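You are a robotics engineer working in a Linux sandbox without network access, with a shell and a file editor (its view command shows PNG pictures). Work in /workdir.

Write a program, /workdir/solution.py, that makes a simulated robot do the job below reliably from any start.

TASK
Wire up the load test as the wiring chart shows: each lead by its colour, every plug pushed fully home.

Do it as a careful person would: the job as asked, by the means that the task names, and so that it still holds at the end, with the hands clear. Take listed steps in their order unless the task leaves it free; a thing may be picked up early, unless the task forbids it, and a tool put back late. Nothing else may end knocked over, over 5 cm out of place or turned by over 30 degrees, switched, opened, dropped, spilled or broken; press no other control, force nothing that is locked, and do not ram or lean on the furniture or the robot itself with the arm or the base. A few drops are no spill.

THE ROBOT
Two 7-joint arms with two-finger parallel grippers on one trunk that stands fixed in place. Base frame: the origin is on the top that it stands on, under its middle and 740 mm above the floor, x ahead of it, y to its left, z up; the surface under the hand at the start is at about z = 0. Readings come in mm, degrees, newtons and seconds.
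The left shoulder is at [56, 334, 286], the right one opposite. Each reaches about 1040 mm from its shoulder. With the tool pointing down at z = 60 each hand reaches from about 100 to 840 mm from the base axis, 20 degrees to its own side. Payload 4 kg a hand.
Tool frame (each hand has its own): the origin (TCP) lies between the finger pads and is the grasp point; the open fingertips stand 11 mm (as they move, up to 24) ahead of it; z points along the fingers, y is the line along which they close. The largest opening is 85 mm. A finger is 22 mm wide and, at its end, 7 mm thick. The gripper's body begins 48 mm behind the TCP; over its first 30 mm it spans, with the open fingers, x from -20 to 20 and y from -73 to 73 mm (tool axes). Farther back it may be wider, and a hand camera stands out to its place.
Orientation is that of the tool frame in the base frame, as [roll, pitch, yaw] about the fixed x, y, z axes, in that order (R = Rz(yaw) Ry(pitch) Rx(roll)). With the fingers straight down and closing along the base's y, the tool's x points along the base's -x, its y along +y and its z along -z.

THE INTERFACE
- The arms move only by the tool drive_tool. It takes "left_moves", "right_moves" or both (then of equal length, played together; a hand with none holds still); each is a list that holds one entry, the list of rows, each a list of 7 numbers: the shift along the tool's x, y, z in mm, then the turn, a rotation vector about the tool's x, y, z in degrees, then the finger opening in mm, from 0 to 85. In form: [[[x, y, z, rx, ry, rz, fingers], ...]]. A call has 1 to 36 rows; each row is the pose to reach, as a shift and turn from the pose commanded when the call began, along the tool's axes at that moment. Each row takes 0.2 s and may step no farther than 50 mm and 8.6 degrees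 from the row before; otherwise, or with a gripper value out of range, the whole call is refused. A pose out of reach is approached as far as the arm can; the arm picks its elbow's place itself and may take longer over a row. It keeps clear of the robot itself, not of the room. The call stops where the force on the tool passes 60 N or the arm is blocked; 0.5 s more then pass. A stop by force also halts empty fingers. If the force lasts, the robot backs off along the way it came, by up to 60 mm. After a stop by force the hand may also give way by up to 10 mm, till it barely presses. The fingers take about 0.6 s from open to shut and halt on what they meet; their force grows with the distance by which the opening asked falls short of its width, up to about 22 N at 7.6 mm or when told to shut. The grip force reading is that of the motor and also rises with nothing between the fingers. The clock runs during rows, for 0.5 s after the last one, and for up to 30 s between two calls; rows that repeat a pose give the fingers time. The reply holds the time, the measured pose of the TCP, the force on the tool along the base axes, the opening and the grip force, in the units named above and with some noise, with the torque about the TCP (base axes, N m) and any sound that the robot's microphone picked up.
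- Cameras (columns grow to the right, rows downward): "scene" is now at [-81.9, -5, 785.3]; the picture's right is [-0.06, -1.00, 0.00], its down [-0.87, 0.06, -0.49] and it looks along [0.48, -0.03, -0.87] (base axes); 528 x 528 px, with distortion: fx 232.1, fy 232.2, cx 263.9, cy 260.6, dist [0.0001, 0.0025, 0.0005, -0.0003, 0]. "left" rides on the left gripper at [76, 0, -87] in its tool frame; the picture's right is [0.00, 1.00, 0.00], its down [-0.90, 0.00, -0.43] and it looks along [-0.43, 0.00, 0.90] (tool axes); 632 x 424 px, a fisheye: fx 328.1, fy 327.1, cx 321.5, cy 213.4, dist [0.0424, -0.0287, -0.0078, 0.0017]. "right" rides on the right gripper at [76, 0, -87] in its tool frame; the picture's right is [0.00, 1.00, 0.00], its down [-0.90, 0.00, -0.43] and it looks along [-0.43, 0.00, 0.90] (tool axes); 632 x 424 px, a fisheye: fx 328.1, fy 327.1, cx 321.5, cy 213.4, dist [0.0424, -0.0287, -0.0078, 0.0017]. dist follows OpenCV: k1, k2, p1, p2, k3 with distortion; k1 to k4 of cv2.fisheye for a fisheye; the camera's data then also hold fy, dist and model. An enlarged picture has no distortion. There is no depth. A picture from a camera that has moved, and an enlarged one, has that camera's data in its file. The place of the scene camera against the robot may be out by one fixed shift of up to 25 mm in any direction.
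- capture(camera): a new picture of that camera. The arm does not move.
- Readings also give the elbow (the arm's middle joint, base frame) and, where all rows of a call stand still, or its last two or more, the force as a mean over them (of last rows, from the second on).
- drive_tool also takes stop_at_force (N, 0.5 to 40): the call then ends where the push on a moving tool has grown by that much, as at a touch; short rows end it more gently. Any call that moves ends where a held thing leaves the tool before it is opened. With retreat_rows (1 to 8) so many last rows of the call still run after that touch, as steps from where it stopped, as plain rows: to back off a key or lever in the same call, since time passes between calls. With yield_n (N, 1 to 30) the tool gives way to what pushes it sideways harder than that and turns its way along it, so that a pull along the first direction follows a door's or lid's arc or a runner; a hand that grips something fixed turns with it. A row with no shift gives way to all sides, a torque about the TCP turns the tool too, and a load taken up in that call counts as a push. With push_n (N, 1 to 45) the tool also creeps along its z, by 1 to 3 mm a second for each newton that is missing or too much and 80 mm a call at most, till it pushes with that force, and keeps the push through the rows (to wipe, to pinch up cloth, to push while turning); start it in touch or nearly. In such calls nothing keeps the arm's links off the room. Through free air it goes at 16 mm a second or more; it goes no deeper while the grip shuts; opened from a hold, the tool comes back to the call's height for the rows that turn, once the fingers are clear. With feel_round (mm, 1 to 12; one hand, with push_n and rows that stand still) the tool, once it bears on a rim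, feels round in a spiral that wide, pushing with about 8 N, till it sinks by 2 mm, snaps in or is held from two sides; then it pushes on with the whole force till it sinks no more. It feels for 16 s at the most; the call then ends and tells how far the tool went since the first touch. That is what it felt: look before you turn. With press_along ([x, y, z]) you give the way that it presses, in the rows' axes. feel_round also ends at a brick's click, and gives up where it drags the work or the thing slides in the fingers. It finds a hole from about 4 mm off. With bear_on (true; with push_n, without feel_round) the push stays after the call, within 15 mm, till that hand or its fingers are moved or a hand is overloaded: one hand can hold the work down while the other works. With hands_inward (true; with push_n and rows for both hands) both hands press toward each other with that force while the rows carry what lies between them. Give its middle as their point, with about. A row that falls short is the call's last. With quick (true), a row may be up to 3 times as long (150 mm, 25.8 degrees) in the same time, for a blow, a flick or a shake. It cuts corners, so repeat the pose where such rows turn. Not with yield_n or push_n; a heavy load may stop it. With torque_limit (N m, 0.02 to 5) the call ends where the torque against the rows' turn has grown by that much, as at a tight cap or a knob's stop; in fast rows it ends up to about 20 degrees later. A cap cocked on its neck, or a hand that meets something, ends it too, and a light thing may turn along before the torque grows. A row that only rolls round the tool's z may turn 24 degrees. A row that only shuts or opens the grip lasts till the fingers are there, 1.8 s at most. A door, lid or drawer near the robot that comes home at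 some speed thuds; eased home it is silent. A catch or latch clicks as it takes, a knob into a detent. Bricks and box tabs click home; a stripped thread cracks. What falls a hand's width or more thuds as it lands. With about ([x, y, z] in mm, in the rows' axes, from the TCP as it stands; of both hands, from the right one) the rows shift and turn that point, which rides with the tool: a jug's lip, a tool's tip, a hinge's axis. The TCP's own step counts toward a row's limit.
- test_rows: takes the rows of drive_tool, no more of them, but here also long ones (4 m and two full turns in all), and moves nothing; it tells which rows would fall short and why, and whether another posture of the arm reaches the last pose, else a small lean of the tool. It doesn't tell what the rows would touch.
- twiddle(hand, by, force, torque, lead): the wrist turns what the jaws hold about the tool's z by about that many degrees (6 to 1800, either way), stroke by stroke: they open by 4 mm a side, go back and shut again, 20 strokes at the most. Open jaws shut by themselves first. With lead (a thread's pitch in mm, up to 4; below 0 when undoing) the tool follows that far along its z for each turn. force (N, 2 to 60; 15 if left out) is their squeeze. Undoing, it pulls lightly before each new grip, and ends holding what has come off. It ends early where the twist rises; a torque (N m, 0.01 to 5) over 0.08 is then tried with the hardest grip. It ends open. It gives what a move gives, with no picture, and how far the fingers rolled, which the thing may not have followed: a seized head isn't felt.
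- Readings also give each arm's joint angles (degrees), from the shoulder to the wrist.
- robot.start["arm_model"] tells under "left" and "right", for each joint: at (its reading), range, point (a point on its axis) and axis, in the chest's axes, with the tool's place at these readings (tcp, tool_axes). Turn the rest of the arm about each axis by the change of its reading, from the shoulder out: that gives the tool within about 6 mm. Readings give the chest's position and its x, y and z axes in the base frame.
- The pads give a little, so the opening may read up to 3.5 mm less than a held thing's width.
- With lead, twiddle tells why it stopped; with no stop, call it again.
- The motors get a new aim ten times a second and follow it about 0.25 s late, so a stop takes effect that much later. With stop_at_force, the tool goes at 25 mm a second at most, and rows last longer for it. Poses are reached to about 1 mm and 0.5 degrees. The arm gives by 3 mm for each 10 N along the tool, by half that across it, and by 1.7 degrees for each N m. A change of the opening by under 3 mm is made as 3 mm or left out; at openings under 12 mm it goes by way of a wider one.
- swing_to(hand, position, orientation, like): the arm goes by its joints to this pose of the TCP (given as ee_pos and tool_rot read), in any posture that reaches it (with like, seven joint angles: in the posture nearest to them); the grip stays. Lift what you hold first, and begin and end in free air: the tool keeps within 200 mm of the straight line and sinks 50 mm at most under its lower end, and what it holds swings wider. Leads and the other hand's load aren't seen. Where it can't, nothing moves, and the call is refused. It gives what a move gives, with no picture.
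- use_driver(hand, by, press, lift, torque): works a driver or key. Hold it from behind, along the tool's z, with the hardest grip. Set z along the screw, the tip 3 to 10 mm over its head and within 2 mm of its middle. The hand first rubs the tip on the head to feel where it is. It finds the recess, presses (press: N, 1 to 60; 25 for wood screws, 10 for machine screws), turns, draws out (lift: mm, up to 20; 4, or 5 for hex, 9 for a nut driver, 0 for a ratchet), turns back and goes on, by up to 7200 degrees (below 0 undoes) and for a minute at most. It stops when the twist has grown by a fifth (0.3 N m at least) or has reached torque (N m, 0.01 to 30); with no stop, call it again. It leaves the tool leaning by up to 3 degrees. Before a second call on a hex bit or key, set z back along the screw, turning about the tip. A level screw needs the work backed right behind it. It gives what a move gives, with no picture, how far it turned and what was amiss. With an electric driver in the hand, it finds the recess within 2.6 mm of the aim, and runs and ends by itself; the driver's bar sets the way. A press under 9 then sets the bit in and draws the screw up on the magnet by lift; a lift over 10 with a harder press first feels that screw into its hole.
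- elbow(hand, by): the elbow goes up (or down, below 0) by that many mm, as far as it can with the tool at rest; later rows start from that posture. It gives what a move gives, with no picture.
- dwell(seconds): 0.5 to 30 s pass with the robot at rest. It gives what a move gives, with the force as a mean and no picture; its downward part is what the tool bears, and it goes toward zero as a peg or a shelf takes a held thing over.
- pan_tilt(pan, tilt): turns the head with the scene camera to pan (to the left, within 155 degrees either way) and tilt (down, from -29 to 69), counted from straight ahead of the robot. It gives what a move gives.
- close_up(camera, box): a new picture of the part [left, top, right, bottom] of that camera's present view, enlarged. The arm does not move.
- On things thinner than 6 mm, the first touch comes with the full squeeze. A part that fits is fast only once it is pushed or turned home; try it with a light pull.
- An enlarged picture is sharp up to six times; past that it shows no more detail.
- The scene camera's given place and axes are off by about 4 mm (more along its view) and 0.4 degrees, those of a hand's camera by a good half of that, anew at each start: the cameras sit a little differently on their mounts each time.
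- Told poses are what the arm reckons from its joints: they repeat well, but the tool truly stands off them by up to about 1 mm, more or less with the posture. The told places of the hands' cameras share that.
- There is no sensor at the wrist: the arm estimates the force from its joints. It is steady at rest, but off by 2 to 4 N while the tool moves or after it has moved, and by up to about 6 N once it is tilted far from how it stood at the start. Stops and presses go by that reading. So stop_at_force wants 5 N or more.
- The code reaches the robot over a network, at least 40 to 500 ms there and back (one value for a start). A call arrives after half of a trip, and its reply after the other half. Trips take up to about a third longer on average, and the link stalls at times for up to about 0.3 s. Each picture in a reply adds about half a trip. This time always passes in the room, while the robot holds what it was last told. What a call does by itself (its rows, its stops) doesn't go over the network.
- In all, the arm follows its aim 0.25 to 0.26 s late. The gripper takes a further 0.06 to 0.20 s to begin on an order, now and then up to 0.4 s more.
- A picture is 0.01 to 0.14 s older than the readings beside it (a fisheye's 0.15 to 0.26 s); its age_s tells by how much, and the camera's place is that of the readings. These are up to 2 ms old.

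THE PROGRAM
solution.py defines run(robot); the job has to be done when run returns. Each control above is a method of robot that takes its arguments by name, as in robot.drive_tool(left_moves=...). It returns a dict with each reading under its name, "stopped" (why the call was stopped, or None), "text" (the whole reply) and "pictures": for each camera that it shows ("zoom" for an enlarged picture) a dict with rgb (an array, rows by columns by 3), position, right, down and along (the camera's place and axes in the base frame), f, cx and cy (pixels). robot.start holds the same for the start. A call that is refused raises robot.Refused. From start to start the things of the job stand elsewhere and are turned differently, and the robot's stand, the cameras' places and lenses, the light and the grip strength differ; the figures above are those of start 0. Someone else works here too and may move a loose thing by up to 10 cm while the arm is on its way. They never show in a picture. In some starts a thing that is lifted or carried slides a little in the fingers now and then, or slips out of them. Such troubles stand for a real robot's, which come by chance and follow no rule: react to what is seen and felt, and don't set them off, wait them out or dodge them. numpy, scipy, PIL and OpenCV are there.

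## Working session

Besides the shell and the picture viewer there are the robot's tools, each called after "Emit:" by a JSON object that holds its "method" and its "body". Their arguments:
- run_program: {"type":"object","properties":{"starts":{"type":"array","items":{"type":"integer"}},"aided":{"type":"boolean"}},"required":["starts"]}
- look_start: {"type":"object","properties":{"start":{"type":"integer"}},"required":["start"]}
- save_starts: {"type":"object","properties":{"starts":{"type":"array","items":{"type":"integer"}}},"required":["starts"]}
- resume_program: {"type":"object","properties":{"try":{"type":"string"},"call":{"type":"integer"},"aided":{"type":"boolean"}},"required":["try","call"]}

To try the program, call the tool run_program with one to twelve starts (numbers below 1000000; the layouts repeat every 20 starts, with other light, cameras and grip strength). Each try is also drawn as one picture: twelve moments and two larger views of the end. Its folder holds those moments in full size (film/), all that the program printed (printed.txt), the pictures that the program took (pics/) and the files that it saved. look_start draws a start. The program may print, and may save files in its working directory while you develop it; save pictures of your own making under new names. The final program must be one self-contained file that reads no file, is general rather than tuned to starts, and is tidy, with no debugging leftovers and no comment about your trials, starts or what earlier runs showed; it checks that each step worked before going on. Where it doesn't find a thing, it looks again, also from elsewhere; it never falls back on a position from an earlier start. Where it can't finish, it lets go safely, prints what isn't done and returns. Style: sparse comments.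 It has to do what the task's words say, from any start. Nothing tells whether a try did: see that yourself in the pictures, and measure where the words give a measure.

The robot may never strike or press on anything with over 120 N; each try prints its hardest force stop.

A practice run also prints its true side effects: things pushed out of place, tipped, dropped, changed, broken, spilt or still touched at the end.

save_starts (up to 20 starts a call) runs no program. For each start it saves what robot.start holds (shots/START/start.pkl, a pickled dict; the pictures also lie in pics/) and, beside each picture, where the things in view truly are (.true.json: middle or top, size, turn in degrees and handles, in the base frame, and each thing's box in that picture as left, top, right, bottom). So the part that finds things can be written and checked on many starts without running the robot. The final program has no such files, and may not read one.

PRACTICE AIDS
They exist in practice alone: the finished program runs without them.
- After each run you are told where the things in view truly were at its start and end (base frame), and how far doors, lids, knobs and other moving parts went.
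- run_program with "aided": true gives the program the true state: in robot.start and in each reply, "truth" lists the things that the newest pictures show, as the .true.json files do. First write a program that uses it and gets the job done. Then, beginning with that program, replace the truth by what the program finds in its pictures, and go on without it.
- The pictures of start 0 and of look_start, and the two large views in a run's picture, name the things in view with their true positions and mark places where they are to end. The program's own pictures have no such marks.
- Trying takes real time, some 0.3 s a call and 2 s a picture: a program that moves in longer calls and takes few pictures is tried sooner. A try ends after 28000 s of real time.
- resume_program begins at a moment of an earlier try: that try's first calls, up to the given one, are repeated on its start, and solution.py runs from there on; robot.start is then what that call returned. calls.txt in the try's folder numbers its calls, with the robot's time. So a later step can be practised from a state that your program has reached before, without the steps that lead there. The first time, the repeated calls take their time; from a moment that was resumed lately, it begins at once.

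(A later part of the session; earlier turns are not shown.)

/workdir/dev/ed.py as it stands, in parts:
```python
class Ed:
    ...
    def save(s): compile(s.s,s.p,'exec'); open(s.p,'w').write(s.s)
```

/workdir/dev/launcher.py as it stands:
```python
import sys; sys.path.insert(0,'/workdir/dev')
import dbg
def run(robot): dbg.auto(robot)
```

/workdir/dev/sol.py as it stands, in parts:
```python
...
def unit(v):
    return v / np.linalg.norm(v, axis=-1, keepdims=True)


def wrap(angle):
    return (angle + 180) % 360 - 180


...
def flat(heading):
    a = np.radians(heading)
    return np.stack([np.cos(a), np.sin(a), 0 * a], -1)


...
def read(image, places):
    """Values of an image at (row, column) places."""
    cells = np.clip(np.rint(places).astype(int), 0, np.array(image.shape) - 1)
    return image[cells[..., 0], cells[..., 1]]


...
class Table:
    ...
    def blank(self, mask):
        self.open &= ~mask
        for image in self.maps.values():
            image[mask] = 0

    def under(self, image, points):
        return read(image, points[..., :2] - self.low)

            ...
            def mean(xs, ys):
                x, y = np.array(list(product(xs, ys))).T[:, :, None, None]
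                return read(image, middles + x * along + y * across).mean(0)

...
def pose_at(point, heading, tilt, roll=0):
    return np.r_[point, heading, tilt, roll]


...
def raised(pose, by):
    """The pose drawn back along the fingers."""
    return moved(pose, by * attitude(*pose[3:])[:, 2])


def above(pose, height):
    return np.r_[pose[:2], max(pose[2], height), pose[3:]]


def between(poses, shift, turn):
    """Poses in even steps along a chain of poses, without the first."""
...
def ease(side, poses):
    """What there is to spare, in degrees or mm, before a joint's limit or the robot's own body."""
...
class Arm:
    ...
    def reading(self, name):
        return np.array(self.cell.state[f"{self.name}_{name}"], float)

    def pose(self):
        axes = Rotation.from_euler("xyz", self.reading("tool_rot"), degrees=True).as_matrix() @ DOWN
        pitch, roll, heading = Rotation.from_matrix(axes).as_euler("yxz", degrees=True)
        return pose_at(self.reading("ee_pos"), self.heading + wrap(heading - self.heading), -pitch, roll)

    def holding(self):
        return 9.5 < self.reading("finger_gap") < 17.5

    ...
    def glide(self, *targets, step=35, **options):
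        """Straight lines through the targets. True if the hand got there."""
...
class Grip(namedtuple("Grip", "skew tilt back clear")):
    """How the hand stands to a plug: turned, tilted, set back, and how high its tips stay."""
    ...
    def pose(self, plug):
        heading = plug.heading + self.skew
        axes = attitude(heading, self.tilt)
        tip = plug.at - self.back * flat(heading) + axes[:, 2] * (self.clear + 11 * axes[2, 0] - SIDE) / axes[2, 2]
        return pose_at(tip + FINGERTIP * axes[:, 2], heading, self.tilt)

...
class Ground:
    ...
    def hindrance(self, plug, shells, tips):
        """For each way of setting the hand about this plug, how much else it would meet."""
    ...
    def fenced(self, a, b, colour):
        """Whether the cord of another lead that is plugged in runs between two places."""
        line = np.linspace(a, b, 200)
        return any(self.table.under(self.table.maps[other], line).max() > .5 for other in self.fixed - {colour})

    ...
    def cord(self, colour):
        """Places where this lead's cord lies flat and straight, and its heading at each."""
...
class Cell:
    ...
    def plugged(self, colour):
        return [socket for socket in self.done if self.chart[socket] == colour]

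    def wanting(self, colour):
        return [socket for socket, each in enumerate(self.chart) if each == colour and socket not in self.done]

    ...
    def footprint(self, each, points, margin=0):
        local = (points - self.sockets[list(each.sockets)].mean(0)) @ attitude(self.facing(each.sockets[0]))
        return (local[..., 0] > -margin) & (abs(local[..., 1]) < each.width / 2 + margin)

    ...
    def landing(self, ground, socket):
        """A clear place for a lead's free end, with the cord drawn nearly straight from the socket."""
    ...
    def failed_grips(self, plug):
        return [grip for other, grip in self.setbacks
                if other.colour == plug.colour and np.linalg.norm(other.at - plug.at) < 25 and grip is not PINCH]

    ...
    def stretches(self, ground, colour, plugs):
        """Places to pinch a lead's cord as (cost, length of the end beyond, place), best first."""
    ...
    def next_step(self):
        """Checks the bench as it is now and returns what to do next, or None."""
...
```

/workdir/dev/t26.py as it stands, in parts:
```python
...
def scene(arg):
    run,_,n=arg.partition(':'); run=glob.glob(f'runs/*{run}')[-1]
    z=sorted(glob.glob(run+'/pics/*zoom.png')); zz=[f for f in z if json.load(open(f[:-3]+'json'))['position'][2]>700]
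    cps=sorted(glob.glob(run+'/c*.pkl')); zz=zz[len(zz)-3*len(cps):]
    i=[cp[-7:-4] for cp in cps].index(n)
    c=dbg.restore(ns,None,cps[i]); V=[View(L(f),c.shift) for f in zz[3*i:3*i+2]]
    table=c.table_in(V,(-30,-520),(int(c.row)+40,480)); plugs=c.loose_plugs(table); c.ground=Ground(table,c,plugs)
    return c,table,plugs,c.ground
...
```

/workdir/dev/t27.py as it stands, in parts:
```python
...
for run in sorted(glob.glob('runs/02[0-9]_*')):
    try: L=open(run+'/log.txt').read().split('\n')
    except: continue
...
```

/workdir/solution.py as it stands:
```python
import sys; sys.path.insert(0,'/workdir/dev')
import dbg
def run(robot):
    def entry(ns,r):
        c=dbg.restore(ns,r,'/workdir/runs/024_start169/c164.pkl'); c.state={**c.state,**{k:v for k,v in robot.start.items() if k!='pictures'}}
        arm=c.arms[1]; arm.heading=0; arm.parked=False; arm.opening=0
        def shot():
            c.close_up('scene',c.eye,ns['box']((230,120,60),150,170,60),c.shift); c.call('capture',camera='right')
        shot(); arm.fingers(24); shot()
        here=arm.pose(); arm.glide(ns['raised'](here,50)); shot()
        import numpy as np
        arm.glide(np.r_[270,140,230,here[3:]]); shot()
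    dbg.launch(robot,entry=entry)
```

View /tmp/a.jpg

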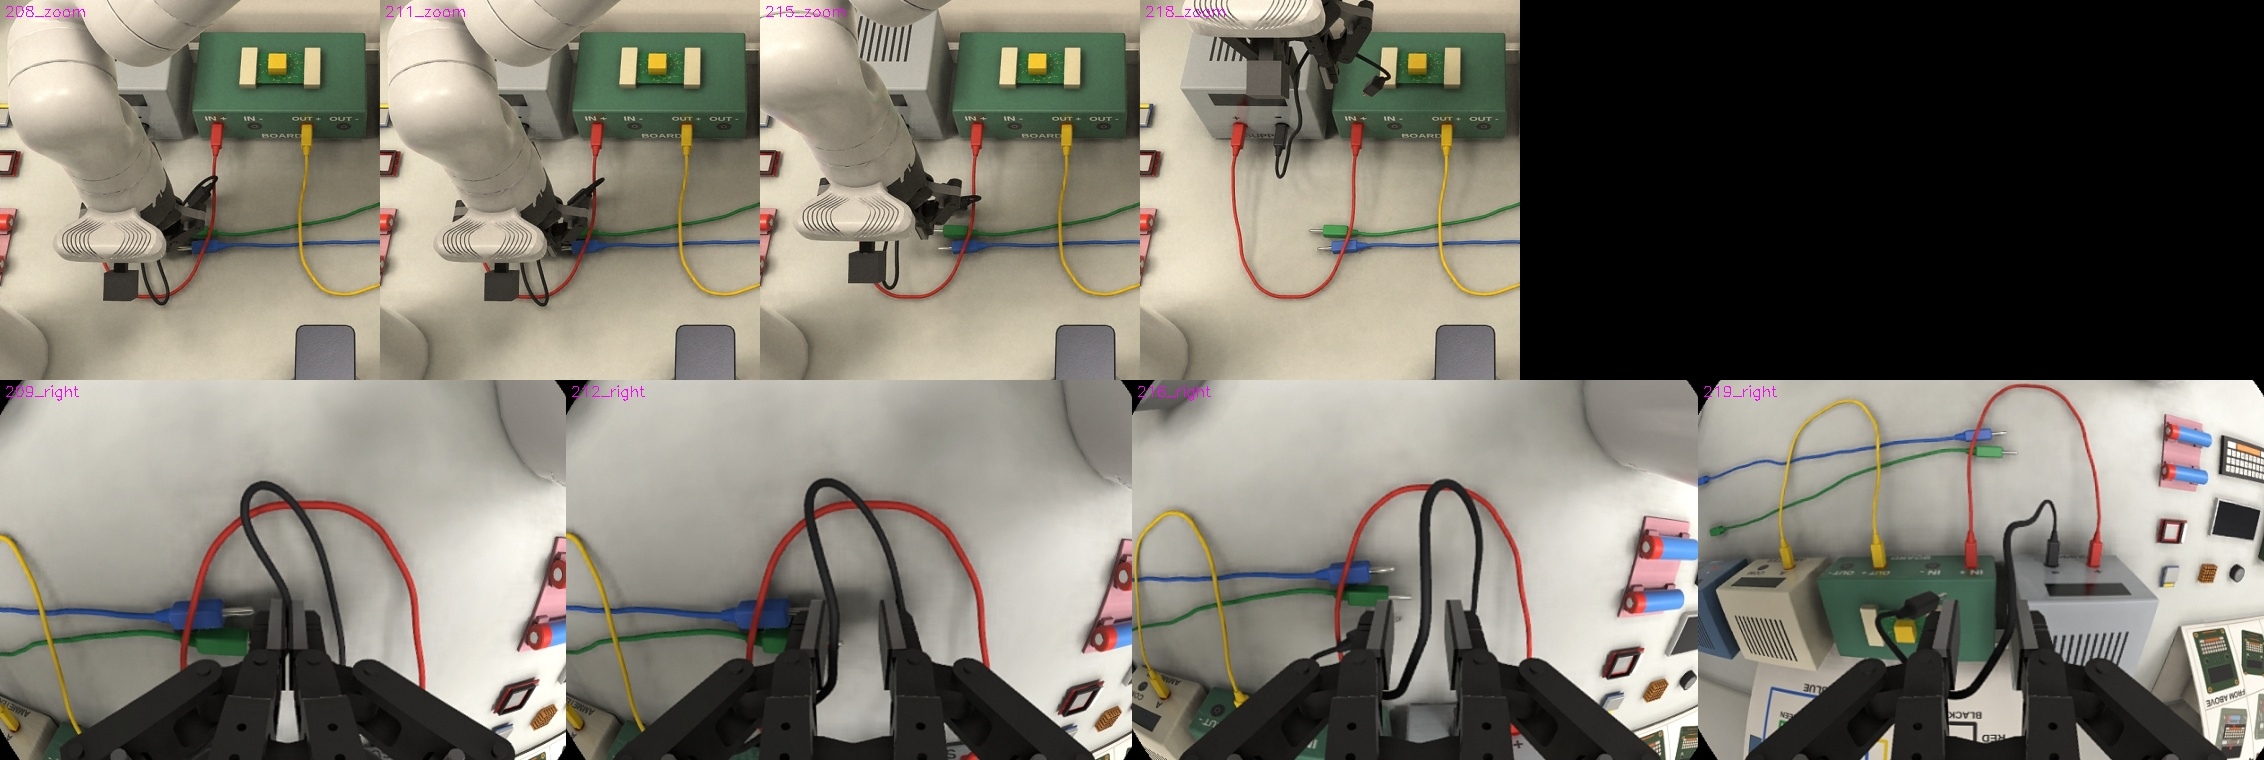

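```bash
cd /workdir; cp dev/launcher.py solution.py; cat > /tmp/e.py <<'E'
import sys; sys.path.insert(0,'dev'); from ed import Ed
e=Ed()
e.cut('    def stretches(self','    def next_step(self','''    def stretches(self, ground, colour, plugs):
        """Places to pinch a lead as (cost, length of the end beyond, place, hand's turn to it), best first."""
        points, headings = ground.cord(colour)
        origin = [*self.sockets[self.plugged(colour)], np.array([self.row - 150, 0, SIDE])][0]
        spots = [(len(self.failed_grips(plug)) / 2, 0, plug) for plug in plugs]
        for point, heading in list(zip(points, headings))[::len(points) // 40 + 1]:
            end = min((plug.at - point for plug in plugs), key=np.linalg.norm, default=130 * unit(point - origin))
            off = abs(np.linalg.norm(end) - 48) if plugs else 350 - np.linalg.norm(point - origin)
            snag = bool(plugs) and ground.fenced(point, point + end, colour)
            spot = Plug(colour, point, heading + 180 * (end @ flat(heading) < 0), 0)
            spots.append((off / 50 + 3 * snag, np.linalg.norm(end), spot))
        found = []
        for (cost, length, spot), turn in product(spots, (0, 180)):
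            cost += 2 * sum(np.linalg.norm(other.at - spot.at) < 20 for other, grip in self.setbacks if grip is PINCH)
            found.append((cost + ground.pinching(spot.at, spot.heading + turn, colour), length, spot, turn))
        return sorted((each for each in found if each[0] < 9), key=lambda each: each[0])

    def lays(self, ground, spot, length):
        """Ways to lay the end beyond a spot in the open, as (cord lacking, pose over its place, last pose)."""
        x, y = np.array(list(product(range(-190, -99, 10), range(-220, 221, 10)))).T
        places = np.c_[self.row + x, y, np.full(len(x), 38)]
        merit = (np.minimum(ground.table.under(ground.room, places), 50) - np.linalg.norm(places - spot.at, axis=1) / 30
                 - abs(y - self.sockets[self.wanting(spot.colour), 1].mean() / 2) / 8)
        found = []
        for heading in (0, 45, -45, 90, -90):
            ends = places - .8 * length * flat(heading)
            headroom = np.full(len(places), min(length + 70, 200))
            for anchor in self.sockets[self.plugged(spot.colour)]:
                tether = max(np.linalg.norm(spot.at - anchor), LEAD - 1.6 * length) - 60
                slack = tether ** 2 - np.linalg.norm([places - anchor, ends - anchor], axis=-1).max(0) ** 2
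                headroom = np.minimum(headroom, 60 + np.sign(slack) * np.sqrt(abs(slack)))
            short = np.maximum(60 - headroom, 0)
            score = merit + headroom / 4 - 3 * short - abs(heading) / 4 - 2 * np.maximum(90 - ends[:, 0], 0)
            best = score.argmax()
            over, last = (pose_at(each[best], heading, 0) for each in (places, ends))
            found.append((-score[best], short[best], above(over, max(headroom[best], 60)), last))
        return [lay[1:] for lay in sorted(found, key=lambda lay: lay[0]) if lay[1] < 80]

    def haul_for(self, ground, colour, plugs):
        """A way to lift a lead by a plug or a free stretch of its cord, and lay that end in the open."""
        for cost, length, spot, turn in self.stretches(ground, colour, plugs)[:16]:
            for (short, *lay), sense, arm in product(self.lays(ground, spot, length), (0, -360), self.arms):
                twist = np.array([0, 0, 0, turn + sense, 0, 0])
                grasp, (over, last) = PINCH.pose(spot._replace(heading=wrap(spot.heading))) + twist, lay + twist
                way = [raised(grasp, 25), above((3 * grasp + last) / 4, .7 * over[2]), over, last]
                if (ease(arm.side, between([above(grasp, 190), grasp, *way, above(last, 200)], 60, 15)) > 0
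                        and ground.pinching(last[:3], last[3], colour) < 99):
                    return Step(cost + 4 + short / 40, partial(self.haul, arm, spot, grasp, way))
        return None

''')
e.rep('''    def crossed(self, plug, colours, back, front):''','''    def pinching(self, point, heading, colour):
        """The hindrance to an upright hand that pinches a lead at this point."""
        return self.hindrance(Plug(colour, point * (1, 1, 0) + SIDE * Z, heading, 0), *PINCH.points())

    def crossed(self, plug, colours, back, front):''')
e.rep('''            if .5 < arm.reading("finger_gap") < 4.3 and not arm.glide(*way, step=20, stop_at_force=12):''','''            caught = arm.holding() or .5 < arm.reading("finger_gap") < 4.3
            if caught and not arm.glide(*way, step=20, stop_at_force=12):''')
e.rep('PINCH = Grip(0, 0, 0, 0)  # for a cord','PINCH = Grip(0, 0, 0, 0)  # only for moving a lead about')
e.rep('''        table.blank(np.any([self.footprint(each, table.places, 3) for each in UNITS], 0))
''','''        table.blank(np.any([self.footprint(each, table.places, 3) for each in UNITS], 0))
        table.blank(np.linalg.norm(table.places, axis=-1) < 55)
''')
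e.rep('''list(product(range(-50, 71, 4), range(300, 391, 10)))).T''','''list(product(range(-50, 71, 4), range(280, 391, 10)))).T''')
e.rep('''        merit[(places[:, 0] < 65)''','''        by_mast = np.linalg.norm(np.linspace(places, self.sockets[socket], 20) - 75 * X, axis=-1).min(0)
        merit -= .8 * np.maximum(85 - by_mast, 0)
        merit[(places[:, 0] < 65)''')
e.save()
E
python3 /tmp/e.py; cat > dev/t28.py <<'E'
import sys,re; sys.path.insert(0,'dev'); from t26 import *
for run in sorted(glob.glob('runs/02[0-4]_*')):
    L_=open(run+'/log.txt').read().split('\n')
    if any('resume' in l for l in L_[:2]): continue
    for l in L_:
        m=re.match(r'(\d+) HAUL (\w+) (\w+)',l)
        if m:
            cps=[f[-7:-4] for f in sorted(glob.glob(run+'/c*.pkl')) if int(f[-7:-4])<int(m[1])]
            try: c,table,plugs,g=scene(run[5:]+':'+cps[-1])
            except Exception as ex: print(run,ex); continue
            ends=[p for p in plugs if p.colour==m[3]]; t=time.time(); s=c.haul_for(g,m[3],ends)
            print(run[5:],re.sub(r'\.\d+','',l),'| plugs',[(int(p.at[0]),int(p.at[1]),int(p.heading)) for p in ends],'anchor',c.sockets[c.plugged(m[3]),:2].round())
            if s: print('      ->',s.do.args[0].name,'%.1f'%s.cost,np.int32(s.do.args[2][:4]),*[np.int32(w[:4]) for w in s.do.args[3][2:]],'%.1fs'%(time.time()-t))
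            else: print('      -> none')
E
python3 dev/t28.py 2>&1 | cut -c1-200
```

```text
Traceback (most recent call last):
  File "/workdir/dev/t28.py", line 3, in <module>
    L_=open(run+'/log.txt').read().split('\n')
       ~~~~^^^^^^^^^^^^^^^^
FileNotFoundError: [Errno 2] No such file or directory: 'runs/020_start101/log.txt'
```

```bash
cd /workdir; sed -i "s#glob.glob('runs/02\[0-4\]_\*')#[f[:-8] for f in glob.glob('runs/0[12][0-9]_*/log.txt')]#" dev/t28.py; python3 dev/t28.py 2>&1 | cut -c1-200
```

```text
017_start84 206 HAUL left green [206 -154 24 10 0 0] [189 -70 38 0 0 0] | plugs [(251, -154, 0)] anchor [[ 370. -211.]]
      -> left 4.1 [ 206 -154   24   10] [228 -70 115   0] [192 -70  38   0] 2.7s
017_start84 257 HAUL left green [253 -238 24 30 0 0] [189 -100 38 0 0 0] | plugs [(244, -154, 0)] anchor [[ 370. -211.]]
      -> left 4.7 [ 253 -238   24   30] [ 228 -120  149    0] [ 161 -120   38    0] 2.3s
017_start84 290 HAUL left green [152 -194 24 230 0 0] [189 -220 38 180 0 0] | plugs [(251, -154, 0)] anchor [[ 370. -211.]]
      -> left 5.2 [ 152 -194   24  230] [268 -90 176 225] [ 208 -150   38  225] 2.1s
017_start84 330 HAUL left green [217 -116 24 -10 0 0] [189 -60 38 0 0 0] | plugs [(245, -143, 306)] anchor [[ 370. -211.]]
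      -> left 4.2 [ 217 -116   24  -10] [228 -60 109   0] [197 -60  38   0] 2.0s
017_start84 480 HAUL right black [136 133 24 -60 0 0] [189 70 38 0 0 0] | plugs [(162, 84, 300)] anchor [[369. 261.]]
      -> right 4.1 [142 122  24 -60] [228  70 112   0] [194  70  38   0] 2.7s
017_start84 585 HAUL left green [188 -172 24 50 0 0] [139 -100 38 0 0 0] | plugs [(245, -155, 6)] anchor [[ 370. -211.]]
      -> left 4.2 [ 188 -172   24   50] [ 178 -100  129    0] [ 131 -100   38    0] 2.2s
017_start84 658 HAUL left green [173 -190 24 50 0 0] [169 -110 38 0 0 0] | plugs [(250, -155, 6)] anchor [[ 370. -211.]]
      -> left 4.7 [ 173 -190   24   50] [ 198 -110  152   45] [ 150 -158   38   45] 2.3s
017_start84 708 HAUL left green [244 -262 24 50 0 0] [179 -220 38 0 0 0] | plugs [(245, -155, 0)] anchor [[ 370. -211.]]
      -> left 5.2 [ 244 -262   24   50] [ 208 -110  145   90] [ 208 -195   38   90] 2.7s
017_start84 741 HAUL left green [267 -258 24 60 0 0] [179 -220 38 0 0 0] | plugs [(243, -155, 0)] anchor [[ 368. -213.]]
      -> left 5.0 [ 162 -213   24  230] [ 218 -110  126  225] [ 162 -166   38  225] 1.9s
017_start85 144 HAUL right blue [204 52 24 -180 0 0] [228 -100 38 0 0 0] | plugs [(151, -155, 288)] anchor [[368.  29.]]
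      -> left 6.0 [ 151 -155   24  108] [ 268 -220   70  225] [ 268 -220   38  225] 1.9s
017_start89 303 HAUL left blue [112 -120 24 -10 0 0] [88 -160 38 0 0 0] | plugs [(158, -125, 354)] anchor [[318. -19.]]
      -> left 4.0 [ 112 -120   24  -10] [ 128 -160  117    0] [  90 -160   38    0] 1.5s
017_start89 314 HAUL left blue [85 -162 24 -10 0 0] [178 -150 38 0 0 0] | plugs [(134, -166, 354)] anchor [[318. -19.]]
      -> left 4.0 [ 134 -166   23   -6] [ 128 -220   70    0] [ 128 -220   38    0] 1.6s
017_start89 325 HAUL left blue [124 -138 24 -30 0 0] [178 -80 38 0 0 0] | plugs [(227, -152, 0)] anchor [[318. -19.]]
      -> left 4.0 [ 227 -152   24    0] [ 128 -220   70    0] [ 128 -220   38    0] 1.8s
017_start89 396 HAUL left blue [238 -19 24 0 0 0] [168 -70 38 0 0 0] | plugs [(264, -96, 36)] anchor [[318. -19.]]
      -> left 4.7 [238 -19  24   0] [208 -70 151   0] [143 -70  38   0] 1.7s
017_start89 419 HAUL left blue [210 -32 24 20 0 0] [178 -200 38 0 0 0] | plugs [(261, -93, 30)] anchor [[280. -18.]]
      -> left 4.6 [218 -28  23  20] [ 218 -210  148    0] [ 155 -210   38    0] 1.6s
017_start89 429 HAUL left black [153 -150 24 100 0 0] [158 70 38 180 0 0] | plugs [(159, -186, 276), (144, 240, 90)] anchor []
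      -> left 7.2 [ 154 -149   23  100] [198  70 107 180] [168  70  38 180] 1.8s
017_start89 439 HAUL right black [136 164 24 260 0 0] [158 70 38 180 0 0] | plugs [(159, -186, 282), (144, 240, 90)] anchor []
      -> right 7.9 [134 148  23 260] [198  70 162 180] [124  70  38 180] 1.4s
017_start89 538 HAUL left blue [227 -67 24 30 0 0] [178 -210 38 0 0 0] | plugs [(273, -65, 306)] anchor [[318. -27.]]
      -> left 4.0 [227 -67  24  30] [ 218 -210  116    0] [ 180 -210   38    0] 1.2s
017_start89 599 HAUL left blue [229 -63 24 20 0 0] [178 -210 38 180 0 0] | plugs [(189, -52, 288)] anchor [[318. -32.]]
      -> left 4.2 [249 -58  24  10] [ 218 -210  130  180] [ 170 -210   38  180] 1.4s
017_start95 200 HAUL right red [216 275 24 60 0 0] [119 160 38 0 0 0] | plugs [(245, 320, 54), (270, -78, 306)] anchor []
      -> right 4.1 [216 275  24  60] [159 160 124   0] [116 160  38   0] 1.5s
017_start95 220 HAUL right blue [141 226 24 260 0 0] [129 -20 38 180 0 0] | plugs [(165, 352, 78), (132, -71, 276)] anchor []
      -> right 7.5 [ 114   74   24 -100] [169 -20 200 -90] [169  96  38 -90] 2.8s
017_start95 310 HAUL right blue [104 214 24 60 0 0] [169 60 38 0 0 0] | plugs [(176, 318, 54), (130, -72, 288)] anchor []
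      -> left 4.9 [130 -72  24 108] [ 189 -120   70  180] [ 189 -120   38  180] 1.6s
017_start96 180 HAUL right yellow [177 251 24 250 0 0] [168 30 38 180 0 0] | plugs [(72, -85, 258), (196, 318, 78)] anchor []
      -> right 6.0 [ 112   57   24 -110] [208  30 200 -45] [124 113  38 -45] 1.8s
019_start101 265 HAUL right black [247 -71 24 -90 0 0] [137 120 38 0 0 0] | plugs [(262, 309, 72), (251, -108, 276)] anchor []
      -> right 7.1 [251 268  23 250] [177 120 112 180] [143 120  38 180] 2.2s
019_start104 225 HAUL left green [166 -82 24 20 0 0] [178 -160 38 0 0 0] | plugs [(244, -79, 354)] anchor [[ 366. -211.]]
      -> left 4.6 [166 -82  23  20] [238 -10 148  45] [194 -54  38  45] 1.7s
019_start104 280 HAUL left green [143 -100 24 50 0 0] [228 -110 38 0 0 0] | plugs [(245, -80, 354)] anchor [[ 366. -211.]]
      -> left 5.1 [ 143 -100   24   50] [ 268 -110  173   45] [ 209 -168   38   45] 1.7s
019_start104 324 HAUL right green [230 -51 24 -60 0 0] [198 -10 38 0 0 0] | plugs [(267, -79, 342)] anchor [[ 366. -211.]]
      -> left 7.0 [228 -50  24 -50] [248  30 118   0] [209  30  38   0] 1.6s
019_start104 375 HAUL left green [198 -172 24 140 0 0] [228 -110 38 0 0 0] | plugs [(252, -84, 354)] anchor [[ 366. -211.]]
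      -> left 5.1 [ 198 -172   23  140] [ 268 -170  168    0] [ 185 -170   38    0] 2.1s
019_start104 603 HAUL left green [204 -71 24 -20 0 0] [158 -120 38 0 0 0] | plugs [(249, -80, 354)] anchor [[ 366. -211.]]
      -> left 4.0 [204 -71  23 -20] [ 198 -120  116    0] [ 160 -120   38    0] 1.7s
019_start104 634 HAUL left green [178 -64 24 -10 0 0] [158 -120 38 0 0 0] | plugs [(249, -80, 354)] anchor [[ 366. -211.]]
      -> left 4.5 [178 -64  24 -10] [ 198 -120  143    0] [ 139 -120   38    0] 1.6s
019_start104 686 HAUL left green [157 -155 24 -40 0 0] [228 -170 38 0 0 0] | plugs [(247, -80, 354)] anchor [[ 366. -211.]]
      -> left 5.4 [ 157 -155   24  -40] [ 208 -140  141   90] [ 208 -234   38   90] 1.7s
019_start104 718 HAUL left green [226 -133 24 150 0 0] [138 -180 38 0 0 0] | plugs [(251, -80, 354)] anchor [[ 366. -211.]]
      -> left 4.3 [ 210 -129   24  -10] [ 178 -180  134    0] [ 126 -180   38    0] 1.6s
019_start106 149 HAUL right black [230 104 24 270 0 0] [158 80 38 180 0 0] | plugs [(222, 154, 102), (249, -261, 294)] anchor []
      -> right 4.1 [230 104  24 270] [198  80 120 180] [157  80  38 180] 3.5s
019_start107 062 HAUL right red [125 88 24 -90 0 0] [226 160 38 0 0 0] | plugs [(180, -37, 300)] anchor [[366. 209.]]
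      -> right 5.8 [125  88  24 -90] [266 160 200 -90] [266 269  38 -90] 1.8s
019_start108 212 HAUL right red [115 93 24 -30 0 0] [156 130 38 0 0 0] | plugs [(162, 66, 330)] anchor [[315. 225.]]
      -> right 4.0 [162  66  24 -30] [196 130  70   0] [196 130  38   0] 1.6s
019_start109 207 HAUL left blue [185 55 24 90 0 0] [86 -130 38 0 0 0] | plugs [(182, -288, 270), (183, 138, 96)] anchor []
      -> left 6.3 [ 182 -288   24   90] [ 126 -130   70  180] [ 126 -130   38  180] 2.0s
019_start109 329 HAUL left blue [147 -108 24 50 0 0] [106 -170 38 0 0 0] | plugs [(190, -231, 354)] anchor [[317. -20.]]
      -> left 4.2 [ 154 -226   24    0] [ 146 -170  106    0] [ 117 -170   38    0] 1.6s
019_start109 422 HAUL left green [159 -197 24 -50 0 0] [156 -50 38 0 0 0] | plugs [(205, 134, 78)] anchor []
      -> left 9.3 [197  70  23  80] [196 -50 134  45] [160 -86  38  45] 1.7s
019_start117 225 HAUL left green [101 -149 24 40 0 0] [179 -150 38 0 0 0] | plugs [(198, -125, 6)] anchor [[ 318. -261.]]
      -> left 4.9 [ 105 -144   24   30] [219 -90 164  45] [ 165 -143   38   45] 1.4s
019_start117 296 HAUL left green [151 -120 24 -10 0 0] [109 -70 38 0 0 0] | plugs [(201, -125, 354)] anchor [[ 318. -261.]]
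      -> left 5.3 [ 150 -120   24    0] [149 -60 121  45] [120 -89  38  45] 1.9s
019_start117 587 HAUL left green [139 -96 24 -20 0 0] [99 -150 38 0 0 0] | plugs [(204, -128, 342)] anchor [[ 315. -261.]]
      -> left 5.3 [  92 -126   23   70] [ 219 -220  129    0] [ 129 -220   38    0] 1.3s
019_start117 913 HAUL left green [156 -185 24 -30 0 0] [100 -191 38 -45 0 0] | plugs [(194, -127, 342)] anchor [[ 315. -261.]]
      -> left 4.5 [ 134 -169   24  -40] [169 -60 143  45] [ 127 -101   38   45] 1.7s
019_start118 229 HAUL right black [201 -73 24 -80 0 0] [169 140 38 0 0 0] | plugs [(194, 286, 66), (204, -126, 276)] anchor []
      -> right 7.1 [171 240  24  60] [209 140 121   0] [167 140  38   0] 2.0s
019_start119 240 HAUL right black [231 80 24 -130 0 0] [229 0 38 0 0 0] | plugs [(23, -60, 180)] anchor [[366. 162.]]
      -> right 6.4 [ 137  -26   23 -140] [259   0 188 -45] [191  67  38 -45] 1.8s
019_start119 252 HAUL right black [135 -50 24 -160 0 0] [229 0 38 0 0 0] | plugs [(35, -58, 174)] anchor [[366. 162.]]
      -> left 5.9 [128 -52  23  20] [269   0 162 180] [195   0  38 180] 1.8s
021_start121 215 HAUL right black [249 55 24 -90 0 0] [148 120 38 0 0 0] | plugs [(265, 322, 78), (254, -102, 276)] anchor []
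      -> right 9.2 [249  55  24 -90] [218 110 200   0] [ 91 110  38   0] 1.7s
021_start121 225 HAUL right black [248 12 24 -90 0 0] [148 120 38 0 0 0] | plugs [(265, 322, 78), (254, -104, 270)] anchor []
      -> right 5.7 [235 191  24 270] [198 120 200 180] [ 89 120  38 180] 1.8s
021_start121 235 HAUL right red [258 181 24 270 0 0] [148 120 38 180 0 0] | plugs [(276, 306, 72), (270, -114, 282)] anchor []
      -> right 5.6 [258 181  24 270] [188 120 196 180] [ 86 120  38 180] 2.3s
021_start122 251 HAUL right yellow [109 48 24 -120 0 0] [220 40 38 0 0 0] | plugs [(160, -89, 318)] anchor [[370.  73.]]
      -> left 4.0 [160 -89  24 -42] [250  30  70   0] [250  30  38   0] 1.5s
021_start122 287 HAUL left yellow [239 -30 24 70 0 0] [220 100 38 0 0 0] | plugs [(284, -46, 210)] anchor [[370.  73.]]
      -> right 4.0 [237 -48  23 -80] [260 100 117   0] [222 100  38   0] 1.4s
021_start122 321 HAUL right black [181 286 24 270 0 0] [210 220 38 180 0 0] | plugs [(179, 334, 90), (216, -90, 276)] anchor []
      -> right 4.0 [181 286  24 270] [250 220 118 180] [211 220  38 180] 1.8s
021_start124 226 HAUL left black [202 -78 24 90 0 0] [239 101 38 225 0 0] | plugs [(203, -125, 270), (204, 304, 84)] anchor []
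      -> right 4.6 [204 304  24 264] [268 130  70 180] [268 130  38 180] 1.7s
021_start129 245 HAUL left blue [185 68 24 90 0 0] [87 -100 38 0 0 0] | plugs [(181, 138, 96), (185, -290, 270)] anchor []
      -> left 7.5 [185  68  24  90] [ 147 -100  141    0] [  90 -100   38    0] 1.8s
021_start130 238 HAUL left blue [233 -187 24 90 0 0] [138 -70 38 180 0 0] | plugs [(256, 189, 72), (231, -232, 270)] anchor []
      -> right 4.5 [256 189  24 252] [178 -70  70 180] [178 -70  38 180] 1.7s
021_start130 316 HAUL right blue [245 132 24 250 0 0] [148 -50 38 180 0 0] | plugs [(218, -146, 330), (260, 206, 78)] anchor []
      -> right 5.5 [260 206  24 258] [188 -50  70 180] [188 -50  38 180] 2.2s
021_start132 269 HAUL right green [230 121 24 280 0 0] [150 -51 38 135 0 0] | plugs [(267, -235, 300), (226, 184, 90)] anchor []
      -> left 5.6 [ 248 -194   23  110] [178 -80 115 180] [142 -80  38 180] 1.7s
021_start132 333 HAUL left green [228 -221 24 -30 0 0] [188 0 38 0 0 0] | plugs [(269, -246, 324), (195, -93, 300)] anchor []
      -> left 4.0 [ 228 -221   24  -30] [228   0 118   0] [189   0  38   0] 2.1s
021_start135 187 HAUL right red [203 279 24 50 0 0] [177 220 38 0 0 0] | plugs [(229, -85, 282), (236, 314, 48)] anchor []
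      -> right 4.0 [203 279  24  50] [217 220 119   0] [178 220  38   0] 1.7s
021_start135 245 HAUL right blue [106 76 24 -100 0 0] [157 60 38 0 0 0] | plugs [(125, -68, 282), (162, 348, 78)] anchor []
      -> left 4.6 [125 -68  24 102] [ 217 -110   70  225] [ 217 -110   38  225] 1.6s
021_start136 209 HAUL right black [252 312 24 -180 0 0] [228 220 38 0 0 0] | plugs [] anchor [[369. 312.]]
      -> right 8.6 [ 253  312   24 -180] [268 180 105 -90] [268 284  38 -90] 1.4s
021_start136 288 HAUL right black [114 214 24 20 0 0] [208 120 38 0 0 0] | plugs [(157, 257, 60)] anchor [[369. 312.]]
      -> right 4.2 [117 215  23  20] [238 100 128   0] [191 100  38   0] 1.7s
021_start136 322 HAUL right yellow [165 248 24 250 0 0] [138 30 38 180 0 0] | plugs [(69, -85, 258), (178, 328, 84)] anchor []
      -> right 4.7 [165 248  23 250] [178  30 151 180] [113  30  38 180] 2.3s
023_start148 097 HAUL right red [99 122 24 -40 0 0] [167 180 38 0 0 0] | plugs [(168, 65, 324)] anchor [[317. 225.]]
      -> right 4.0 [168  65  23 -36] [207 180  70   0] [207 180  38   0] 1.8s
023_start148 164 HAUL left green [85 -80 24 110 0 0] [177 -120 38 0 0 0] | plugs [(148, 60, 36)] anchor [[ 318. -160.]]
      -> left 6.1 [ 85 -80  24 110] [177 -90 163  90] [ 177 -212   38   90] 1.3s
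023_start155 222 HAUL right blue [106 72 24 -110 0 0] [110 8 38 -45 0 0] | plugs [(82, -68, 264), (162, 347, 72)] anchor []
      -> right 5.9 [ 106   72   24 -110] [208  70 200 -45] [128 150  38 -45] 1.7s
023_start157 251 HAUL right black [168 180 24 280 0 0] [178 80 38 180 0 0] | plugs [(157, 220, 102), (135, -199, 264)] anchor []
      -> right 4.1 [170 169  24 280] [218  80 123 180] [176  80  38 180] 1.7s
023_start157 329 HAUL right black [140 101 24 -30 0 0] [98 170 38 0 0 0] | plugs [(171, 49, 282)] anchor [[318. 211.]]
      -> right 4.2 [140 101  24 -30] [138 170 130   0] [ 90 170  38   0] 1.8s
024_start162 280 HAUL right red [167 142 24 -40 0 0] [227 180 38 0 0 0] | plugs [(224, 111, 348)] anchor [[369. 318.]]
      -> right 7.3 [167 142  24 -40] [267 180 135   0] [214 180  38   0] 1.8s
024_start169 167 HAUL right black [89 83 24 -100 0 0] [178 180 38 0 0 0] | plugs [(152, -42, 324)] anchor [[319. 211.]]
      -> left 6.2 [152 -42  23 144] [138  50  70 180] [138  50  38 180] 1.6s
024_start177 262 HAUL left blue [197 61 24 90 0 0] [88 -110 38 0 0 0] | plugs [(135, -301, 258), (197, 112, 90)] anchor []
      -> left 7.1 [197  61  24  90] [ 128 -110  121    0] [  87 -110   38    0] 1.6s
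024_start178 215 HAUL right black [160 254 24 270 0 0] [188 120 38 180 0 0] | plugs [(157, 296, 90), (202, -121, 276)] anchor []
      -> right 4.1 [160 254  24 270] [228 120 112 180] [195 120  38 180] 1.8s
024_start178 223 HAUL right black [158 234 24 270 0 0] [188 120 38 180 0 0] | plugs [(157, 296, 90), (202, -121, 276)] anchor []
      -> right 4.3 [158 234  24 270] [228 120 132 180] [179 120  38 180] 2.2s
```

```bash
cd /workdir; cat > /tmp/e.py <<'E'
import sys; sys.path.insert(0,'dev'); from ed import Ed
e=Ed()
e.rep('''        by_mast = np.linalg.norm(np.linspace(places, self.sockets[socket], 20) - 75 * X, axis=-1).min(0)
        merit -= .8 * np.maximum(85 - by_mast, 0)
''','''        merit -= by_mast(np.linspace(places, self.sockets[socket], 20)).max(0)
''')
e.rep('''            score = merit + headroom / 4 - 3 * short - abs(heading) / 4 - 2 * np.maximum(90 - ends[:, 0], 0)
''','''            score = (merit + headroom / 4 - 3 * short - abs(heading) / 4 - 2 * np.maximum(90 - ends[:, 0], 0)
                     - by_mast(places - 80 * flat(heading)))
''')
e.rep('''def hold_of(pose, plug):''','''def by_mast(points):
    """How far these places are within the zone where the foot of the head's mast leaves a hand no room."""
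    return .8 * np.maximum(85 - np.hypot(points[..., 0] - 75, points[..., 1]), 0)


def hold_of(pose, plug):''')
e.save()
E
python3 /tmp/e.py; python3 dev/t28.py 2>&1 | cut -c1-200 | tail -22
cat > /tmp/t.py <<'E'
import sys,re; sys.path.insert(0,'dev'); from t26 import *
for run in sorted(glob.glob('runs/02[34]_*')):
    for l in open(run+'/log.txt'):
        m=re.match(r'(\d+) PLAN (\w+) \((\w+) \[(\S+) (\S+) \S+ (\S+) \S+ \([^)]*\) (\d) (\S+) \[(\S+) (\S+)',l)
        if m and abs(float(m[10]))<125:
            cps=[f[-7:-4] for f in sorted(glob.glob(run+'/c*.pkl')) if int(f[-7:-4])<int(m[1])]
            c,table,plugs,g=scene(run[5:]+':'+cps[-1]); s=int(m[7]); p,mer=c.landing(g,s)
            if np.hypot(p[0]-float(m[9]),p[1]-float(m[10]))>12: print(run[5:],m[3],s,c.sockets[s,:2].round(),m[9],m[10],'->',p[:2].round(),round(mer))
E
python3 /tmp/t.py
```

```text
021_start136 322 HAUL right yellow [165 248 24 250 0 0] [138 30 38 180 0 0] | plugs [(69, -85, 258), (178, 328, 84)] anchor []
      -> right 4.7 [165 248  23 250] [218  60 151 180] [153  60  38 180] 2.1s
023_start148 097 HAUL right red [99 122 24 -40 0 0] [167 180 38 0 0 0] | plugs [(168, 65, 324)] anchor [[317. 225.]]
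      -> right 4.0 [168  65  23 -36] [207 180  70   0] [207 180  38   0] 1.7s
023_start148 164 HAUL left green [85 -80 24 110 0 0] [177 -120 38 0 0 0] | plugs [(148, 60, 36)] anchor [[ 318. -160.]]
      -> left 6.1 [ 85 -80  24 110] [177 -90 163  90] [ 177 -212   38   90] 1.2s
023_start155 222 HAUL right blue [106 72 24 -110 0 0] [110 8 38 -45 0 0] | plugs [(82, -68, 264), (162, 347, 72)] anchor []
      -> right 5.9 [ 106   72   24 -110] [208  70 200 -45] [128 150  38 -45] 1.5s
023_start157 251 HAUL right black [168 180 24 280 0 0] [178 80 38 180 0 0] | plugs [(157, 220, 102), (135, -199, 264)] anchor []
      -> right 4.1 [170 169  24 280] [218  80 123 180] [176  80  38 180] 1.8s
023_start157 329 HAUL right black [140 101 24 -30 0 0] [98 170 38 0 0 0] | plugs [(171, 49, 282)] anchor [[318. 211.]]
      -> right 4.2 [140 101  24 -30] [138 170 130   0] [ 90 170  38   0] 1.6s
024_start162 280 HAUL right red [167 142 24 -40 0 0] [227 180 38 0 0 0] | plugs [(224, 111, 348)] anchor [[369. 318.]]
      -> right 7.3 [167 142  24 -40] [267 180 135   0] [214 180  38   0] 1.6s
024_start169 167 HAUL right black [89 83 24 -100 0 0] [178 180 38 0 0 0] | plugs [(152, -42, 324)] anchor [[319. 211.]]
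      -> right 6.2 [152 -42  23 144] [138  90  70 180] [138  90  38 180] 1.4s
024_start177 262 HAUL left blue [197 61 24 90 0 0] [88 -110 38 0 0 0] | plugs [(135, -301, 258), (197, 112, 90)] anchor []
      -> left 7.1 [197  61  24  90] [ 128 -110  121    0] [  87 -110   38    0] 1.7s
024_start178 215 HAUL right black [160 254 24 270 0 0] [188 120 38 180 0 0] | plugs [(157, 296, 90), (202, -121, 276)] anchor []
      -> right 4.1 [160 254  24 270] [228 120 112 180] [195 120  38 180] 1.7s
024_start178 223 HAUL right black [158 234 24 270 0 0] [188 120 38 180 0 0] | plugs [(157, 296, 90), (202, -121, 276)] anchor []
      -> right 4.3 [158 234  24 270] [228 120 132 180] [179 120  38 180] 2.0s
023_start140 red 0 [368. 310.] 76.0 82.2 -> [ 69. 109.] 48
023_start140 green 8 [ 368. -210.] 193.9 69.7 -> [  73. -114.] 46
023_start148 blue 9 [ 317. -207.] 65.9 91.6 -> [186.  85.] 31
023_start148 red 2 [317. 225.] 68.1 57.6 -> [ 65. 103.] 27
023_start148 green 8 [ 318. -160.] 67.8 99.4 -> [ 67. 139.] 46
023_start155 green 8 [ 319. -161.] 197.0 113.1 -> [183.  95.] 40
023_start157 red 0 [318. 259.] 129.9 -0.25 -> [97. 86.] 24
023_start157 black 1 [318. 211.] 67.3 -88.0 -> [66. 88.] 39
023_start157 black 1 [318. 209.] 67.7 -89.8 -> [67. 86.] 37
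023_start159 yellow 6 [ 369. -153.] 93.6 94.2 -> [112. 113.] 57
023_start159 black 1 [368. 160.] 93.4 -87.1 -> [ 111. -106.] 57
024_start166 yellow 6 [ 373. -102.] 66.1 104.5 -> [ 81. 125.] 59
024_start169 red 0 [319. 259.] 69.9 91.4 -> [ 67. 114.] 46
024_start169 black 1 [319. 211.] 67.9 -87.6 -> [67. 88.] 38
024_start173 green 8 [ 367. -167.] 77.6 93.5 -> [229. 143.] 46
024_start177 red 0 [318. 256.] 137.5 -32.3 -> [97. 84.] 22
024_start177 black 1 [319. 208.] 68.2 -90.4 -> [139. -80.] 17
```

Emit:
{"method": "resume_program", "body": {"try": "024_start169", "call": 164, "aided": true}}

```text
start 169: the program ran to its end; ended at 813 s after 130 calls; force stops 0; side effects: none; picture: runs/026_start169/film.png
truly, at the start (base frame, mm): red test lead middle [251.0, 77.0, 2.0]; red plug middle [256.0, 292.0, 6.0], turned 74.0 degrees; red plug middle [245.0, -138.0, 6.0], turned 48.0 degrees; black test lead middle [147.0, 28.0, 2.0]; black plug middle [143.0, 242.0, 6.0], turned -159.0 degrees; black plug middle [152.0, -187.0, 6.0], turned 44.0 degrees; yellow test lead middle [136.0, 50.0, 3.0]; yellow plug middle [184.0, 257.0, 6.0], turned 154.0 degrees; yellow plug middle [107.0, -157.0, 6.0], turned -146.0 degrees; green test lead middle [271.0, -68.0, 2.0]; green plug middle [273.0, 147.0, 6.0], turned 49.0 degrees; green plug middle [269.0, -283.0, 6.0], turned 90.0 degrees; blue test lead middle [189.0, -79.0, 2.0]; blue plug middle [191.0, 136.0, 6.0], turned 161.0 degrees; blue plug middle [186.0, -294.0, 6.0], turned 33.0 degrees; wiring chart middle [550.0, -18.0, 133.0], turned -90.0 degrees
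truly, at the end (base frame, mm): red test lead middle [195.0, 189.0, 17.0]; red plug middle [307.0, 260.0, 36.0], turned -62.0 degrees; red plug middle [308.0, 125.0, 36.0], turned -104.0 degrees; black test lead middle [195.0, 156.0, 18.0]; black plug middle [308.0, 83.0, 36.0], turned 90.0 degrees; black plug middle [307.0, 212.0, 36.0], turned -168.0 degrees; yellow test lead middle [195.0, -35.0, 18.0]; yellow plug middle [308.0, -103.0, 36.0], turned -90.0 degrees; yellow plug middle [308.0, 23.0, 36.0], turned -158.0 degrees; green test lead middle [196.0, -213.0, 15.0]; green plug middle [308.0, -151.0, 36.0], turned 109.0 degrees; green plug middle [308.0, -264.0, 36.0], turned 90.0 degrees; blue test lead middle [224.0, -165.0, 19.0]; blue plug middle [308.0, -312.0, 36.0], turned 79.0 degrees; blue plug middle [308.0, -19.0, 36.0], turned 58.0 degrees
```

```bash
cd /workdir; python3 dev/brief.py runs/026_* | cut -c1-190; grep -hE "lens|sockets|residual" runs/024_start166/log.txt | cut -c1-220; grep -E "ring|pushed|felt|hold|err|PLAN" runs/024_start166/log.txt | cut -c1-110 | sed -n '18,200p' | grep -vE "^[0-9]+    err.*pitch 0 0"
```

```text
== 026_start169
 loa(0.98 -3 19 2)
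167 HAUL right black [152 -42 24 144 0 0] [138 90 38 180 0 0] g11.9 loa(0.98 -3 19 2)
178 r bla(143,83,-18) [-10 11 2.5 0.5]>3 t5 24+ loa(0.98 -3 19 2)
200 l blu(185,-292,-90) [20 24 2.5 0.5]>5H t5 24+ loa(0.98 -3 19 2)
224 l blu(146,-145,-36) [0 11 2.5 0.5]>9 t6 24:-0 28+ loa(0.98 -3 19 2)
248 l gre(269,-274,-84) [40 24 2.5 0.5]>8H ly3 t6 24+ loa(0.98 -4 20 2)
272 l gre(146,-126,18) [0 11 2.5 0.5]>7 t4 24+ loa(0.98 -4 20 2)
real 1118.7
004 lens left [-0.51 1.3 -1.4] [-0.00 -0.00 0.00]
009 lens right [nan nan nan] [nan nan nan]
011 lens right [nan nan nan] [nan nan nan]
013 lens right [nan nan nan] [nan nan nan]
026 residual 2.6
026 sockets [14.2 5.7 -19.7] 5 [367.5 259.6 367.5 211.4 367.7 125.1 367.7 82.8 368.0 22.3 368.0 -19.5 371.9 -102.4 371.9 -151.6 371.9 -263.9 371.9 -312.5]
117    err [0.19 -0.03 -0.40] pitch 4 5
119 ring 9 [0.00 3.0 -2.0] 0.96
122 pushed 11 False 16.3
123 felt 9.7
124 pushed 24 False 5.6
126 pushed 28 True -2.7
132 PLAN left (blue [156.0 -95.0 6.0] 48.0 0.97) (0 11 2.5 4.2) 5 0 None slide 0 0.80
135    err [-0.16 -1.1 -1.0] pitch 0 4
139    err [-0.27 0.07 -1.00] pitch 0 3
142 hold [0.17 0.11 4.0] 0.88
142    err [0.35 -0.70 -1.2] pitch 10 10
144 ring 5 [0.00 0.00 0.00] 0.94
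147 pushed 11 False 4.1
148 pushed 24 True -2.9
154 PLAN left (green [259.2 161.0 6.0] 84.0 0.97) (0 11 2.5 4.2) 8 0 [69.8 -88.9 0.00] slide 0 0.80
165 hold [0.20 -0.40 -0.02] 0.86
165    err [-0.76 -0.29 -0.53] pitch 6 6
167 ring 8 [0.00 2.2 -2.0] 1.2
170 pushed 11 False 17.9
171 felt 8.8
172 pushed 24 True -0.05
178 PLAN left (green [166.0 -77.0 6.0] 42.0 0.97) (0 11 2.5 0.50) 7 0 None slide 0/-24 0.50
181    err [-0.65 -0.99 0.00] pitch 0 2
185    err [-0.39 -0.19 0.00] pitch 0 2
188 hold [0.30 -0.41 0.23] 0.77
188    err [-0.07 -0.53 -1.4] pitch 6 7
190 ring 7 [0.00 0.50 -1.8] 1.2
193 pushed 11 False 17.9
194 felt 8.2
195 pushed 24 True -1.1
201 PLAN right (black [236.2 116.8 6.0] 72.0 0.95) (-20 11 2.5 4.2) 3 0 [71.0 202.7 0.00] slide 0 1.3
213 hold [0.40 -0.01 -0.40] 0.83
213    err [6.2 -0.58 -1.2] pitch 6 6
215 ring 3 [0.00 -1.8 5.2] 0.92
218 pushed 11 False 5.8
219 pushed 24 True 2.1
225 PLAN right (black [146.5 150.0 6.0] 42.0 0.97) (0 11 2.5 0.50) 1 0 None slide 0 0.00
235 hold [0.20 -0.06 -2.5] 0.85
235    err [5.6 -0.30 0.01] pitch 3 2
237 ring 1 [0.00 -1.8 5.0] 0.95
240 pushed 11 False 6.1
241 pushed 24 True -1.2
247 PLAN right (red [286.0 282.0 6.0] 66.0 0.98) (-10 11 2.5 0.50) 0 0 [81.7 94.6 0.00] slide 0 0.12
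259 hold [0.27 0.39 0.14] 0.70
259    err [4.8 -0.05 -0.05] pitch 7 6
261 ring 0 [0.00 -2.2 4.5] 1.2
264 pushed 11 False 5.4
265 pushed 24 True -2.3
271 PLAN right (red [169.0 81.0 6.0] -60.0 0.92) (0 17 2.5 0.50) 2 0 None slide 0 0.25
274    err [2.9 -7.2 -2.0] pitch 0 8
279    err [10.3 -15.4 -5.0] pitch 0 2
283    err [12.2 -17.3 -7.0] pitch 0 5
286 hold [-2.4 -2.4 -17.2] 1.1
286    err [17.1 0.08 -12.3] pitch 5 7
288 ring 2 [0.00 -1.5 5.2] 1.2
291 pushed 11 False 6.9
292 pushed 24 False 3.7
294 pushed 28 False 4.1
297 hold [-2.4 -1.8 -9.6] 0.94
297    err [14.0 -0.04 -9.6] pitch 8 6
305 PLAN right (red [238.0 122.0 6.0] -6.0 0.99) (0 11 2.5 0.50) 2 0 None slide 0 0.00
308    err [4.3 -2.3 0.00] pitch 0 1
315 hold [-0.48 -0.40 -1.9] 0.80
315    err [6.1 0.20 -1.7] pitch 4 6
317 ring 2 [0.00 -1.5 4.8] 1.2
320 pushed 11 False 7.0
321 pushed 24 False 2.4
323 pushed 28 True -3.9
329 PLAN right (yellow [120.0 -163.0 6.0] -102.0 0.98) (0 17 2.5 0.50) 6 -10 [66.1 104.5 0.00] slide 0 0.57
341 hold [-1.1 -1.3 -3.1] 0.83
341    err [8.9 -0.93 -3.6] pitch 9 11
343 ring 6 [0.00 -2.0 3.2] 1.3
346 pushed 11 False 4.7
347 pushed 24 False 3.5
349 pushed 28 False -1.3
364 pushed 32 True -14.5
370 PLAN left (yellow [151.0 63.0 6.0] 48.0 0.99) (20 11 2.5 0.50) 4 0 None slide 0 1.5
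378    err [-0.03 0.81 0.00] pitch 0 1
381 hold [-0.08 -0.26 -1.7] 0.88
381    err [0.39 -0.69 -0.12] pitch 4 6
383 ring 4 [0.00 0.50 0.25] 1.2
386 pushed 11 False 5.1
387 pushed 24 True 1.6
```

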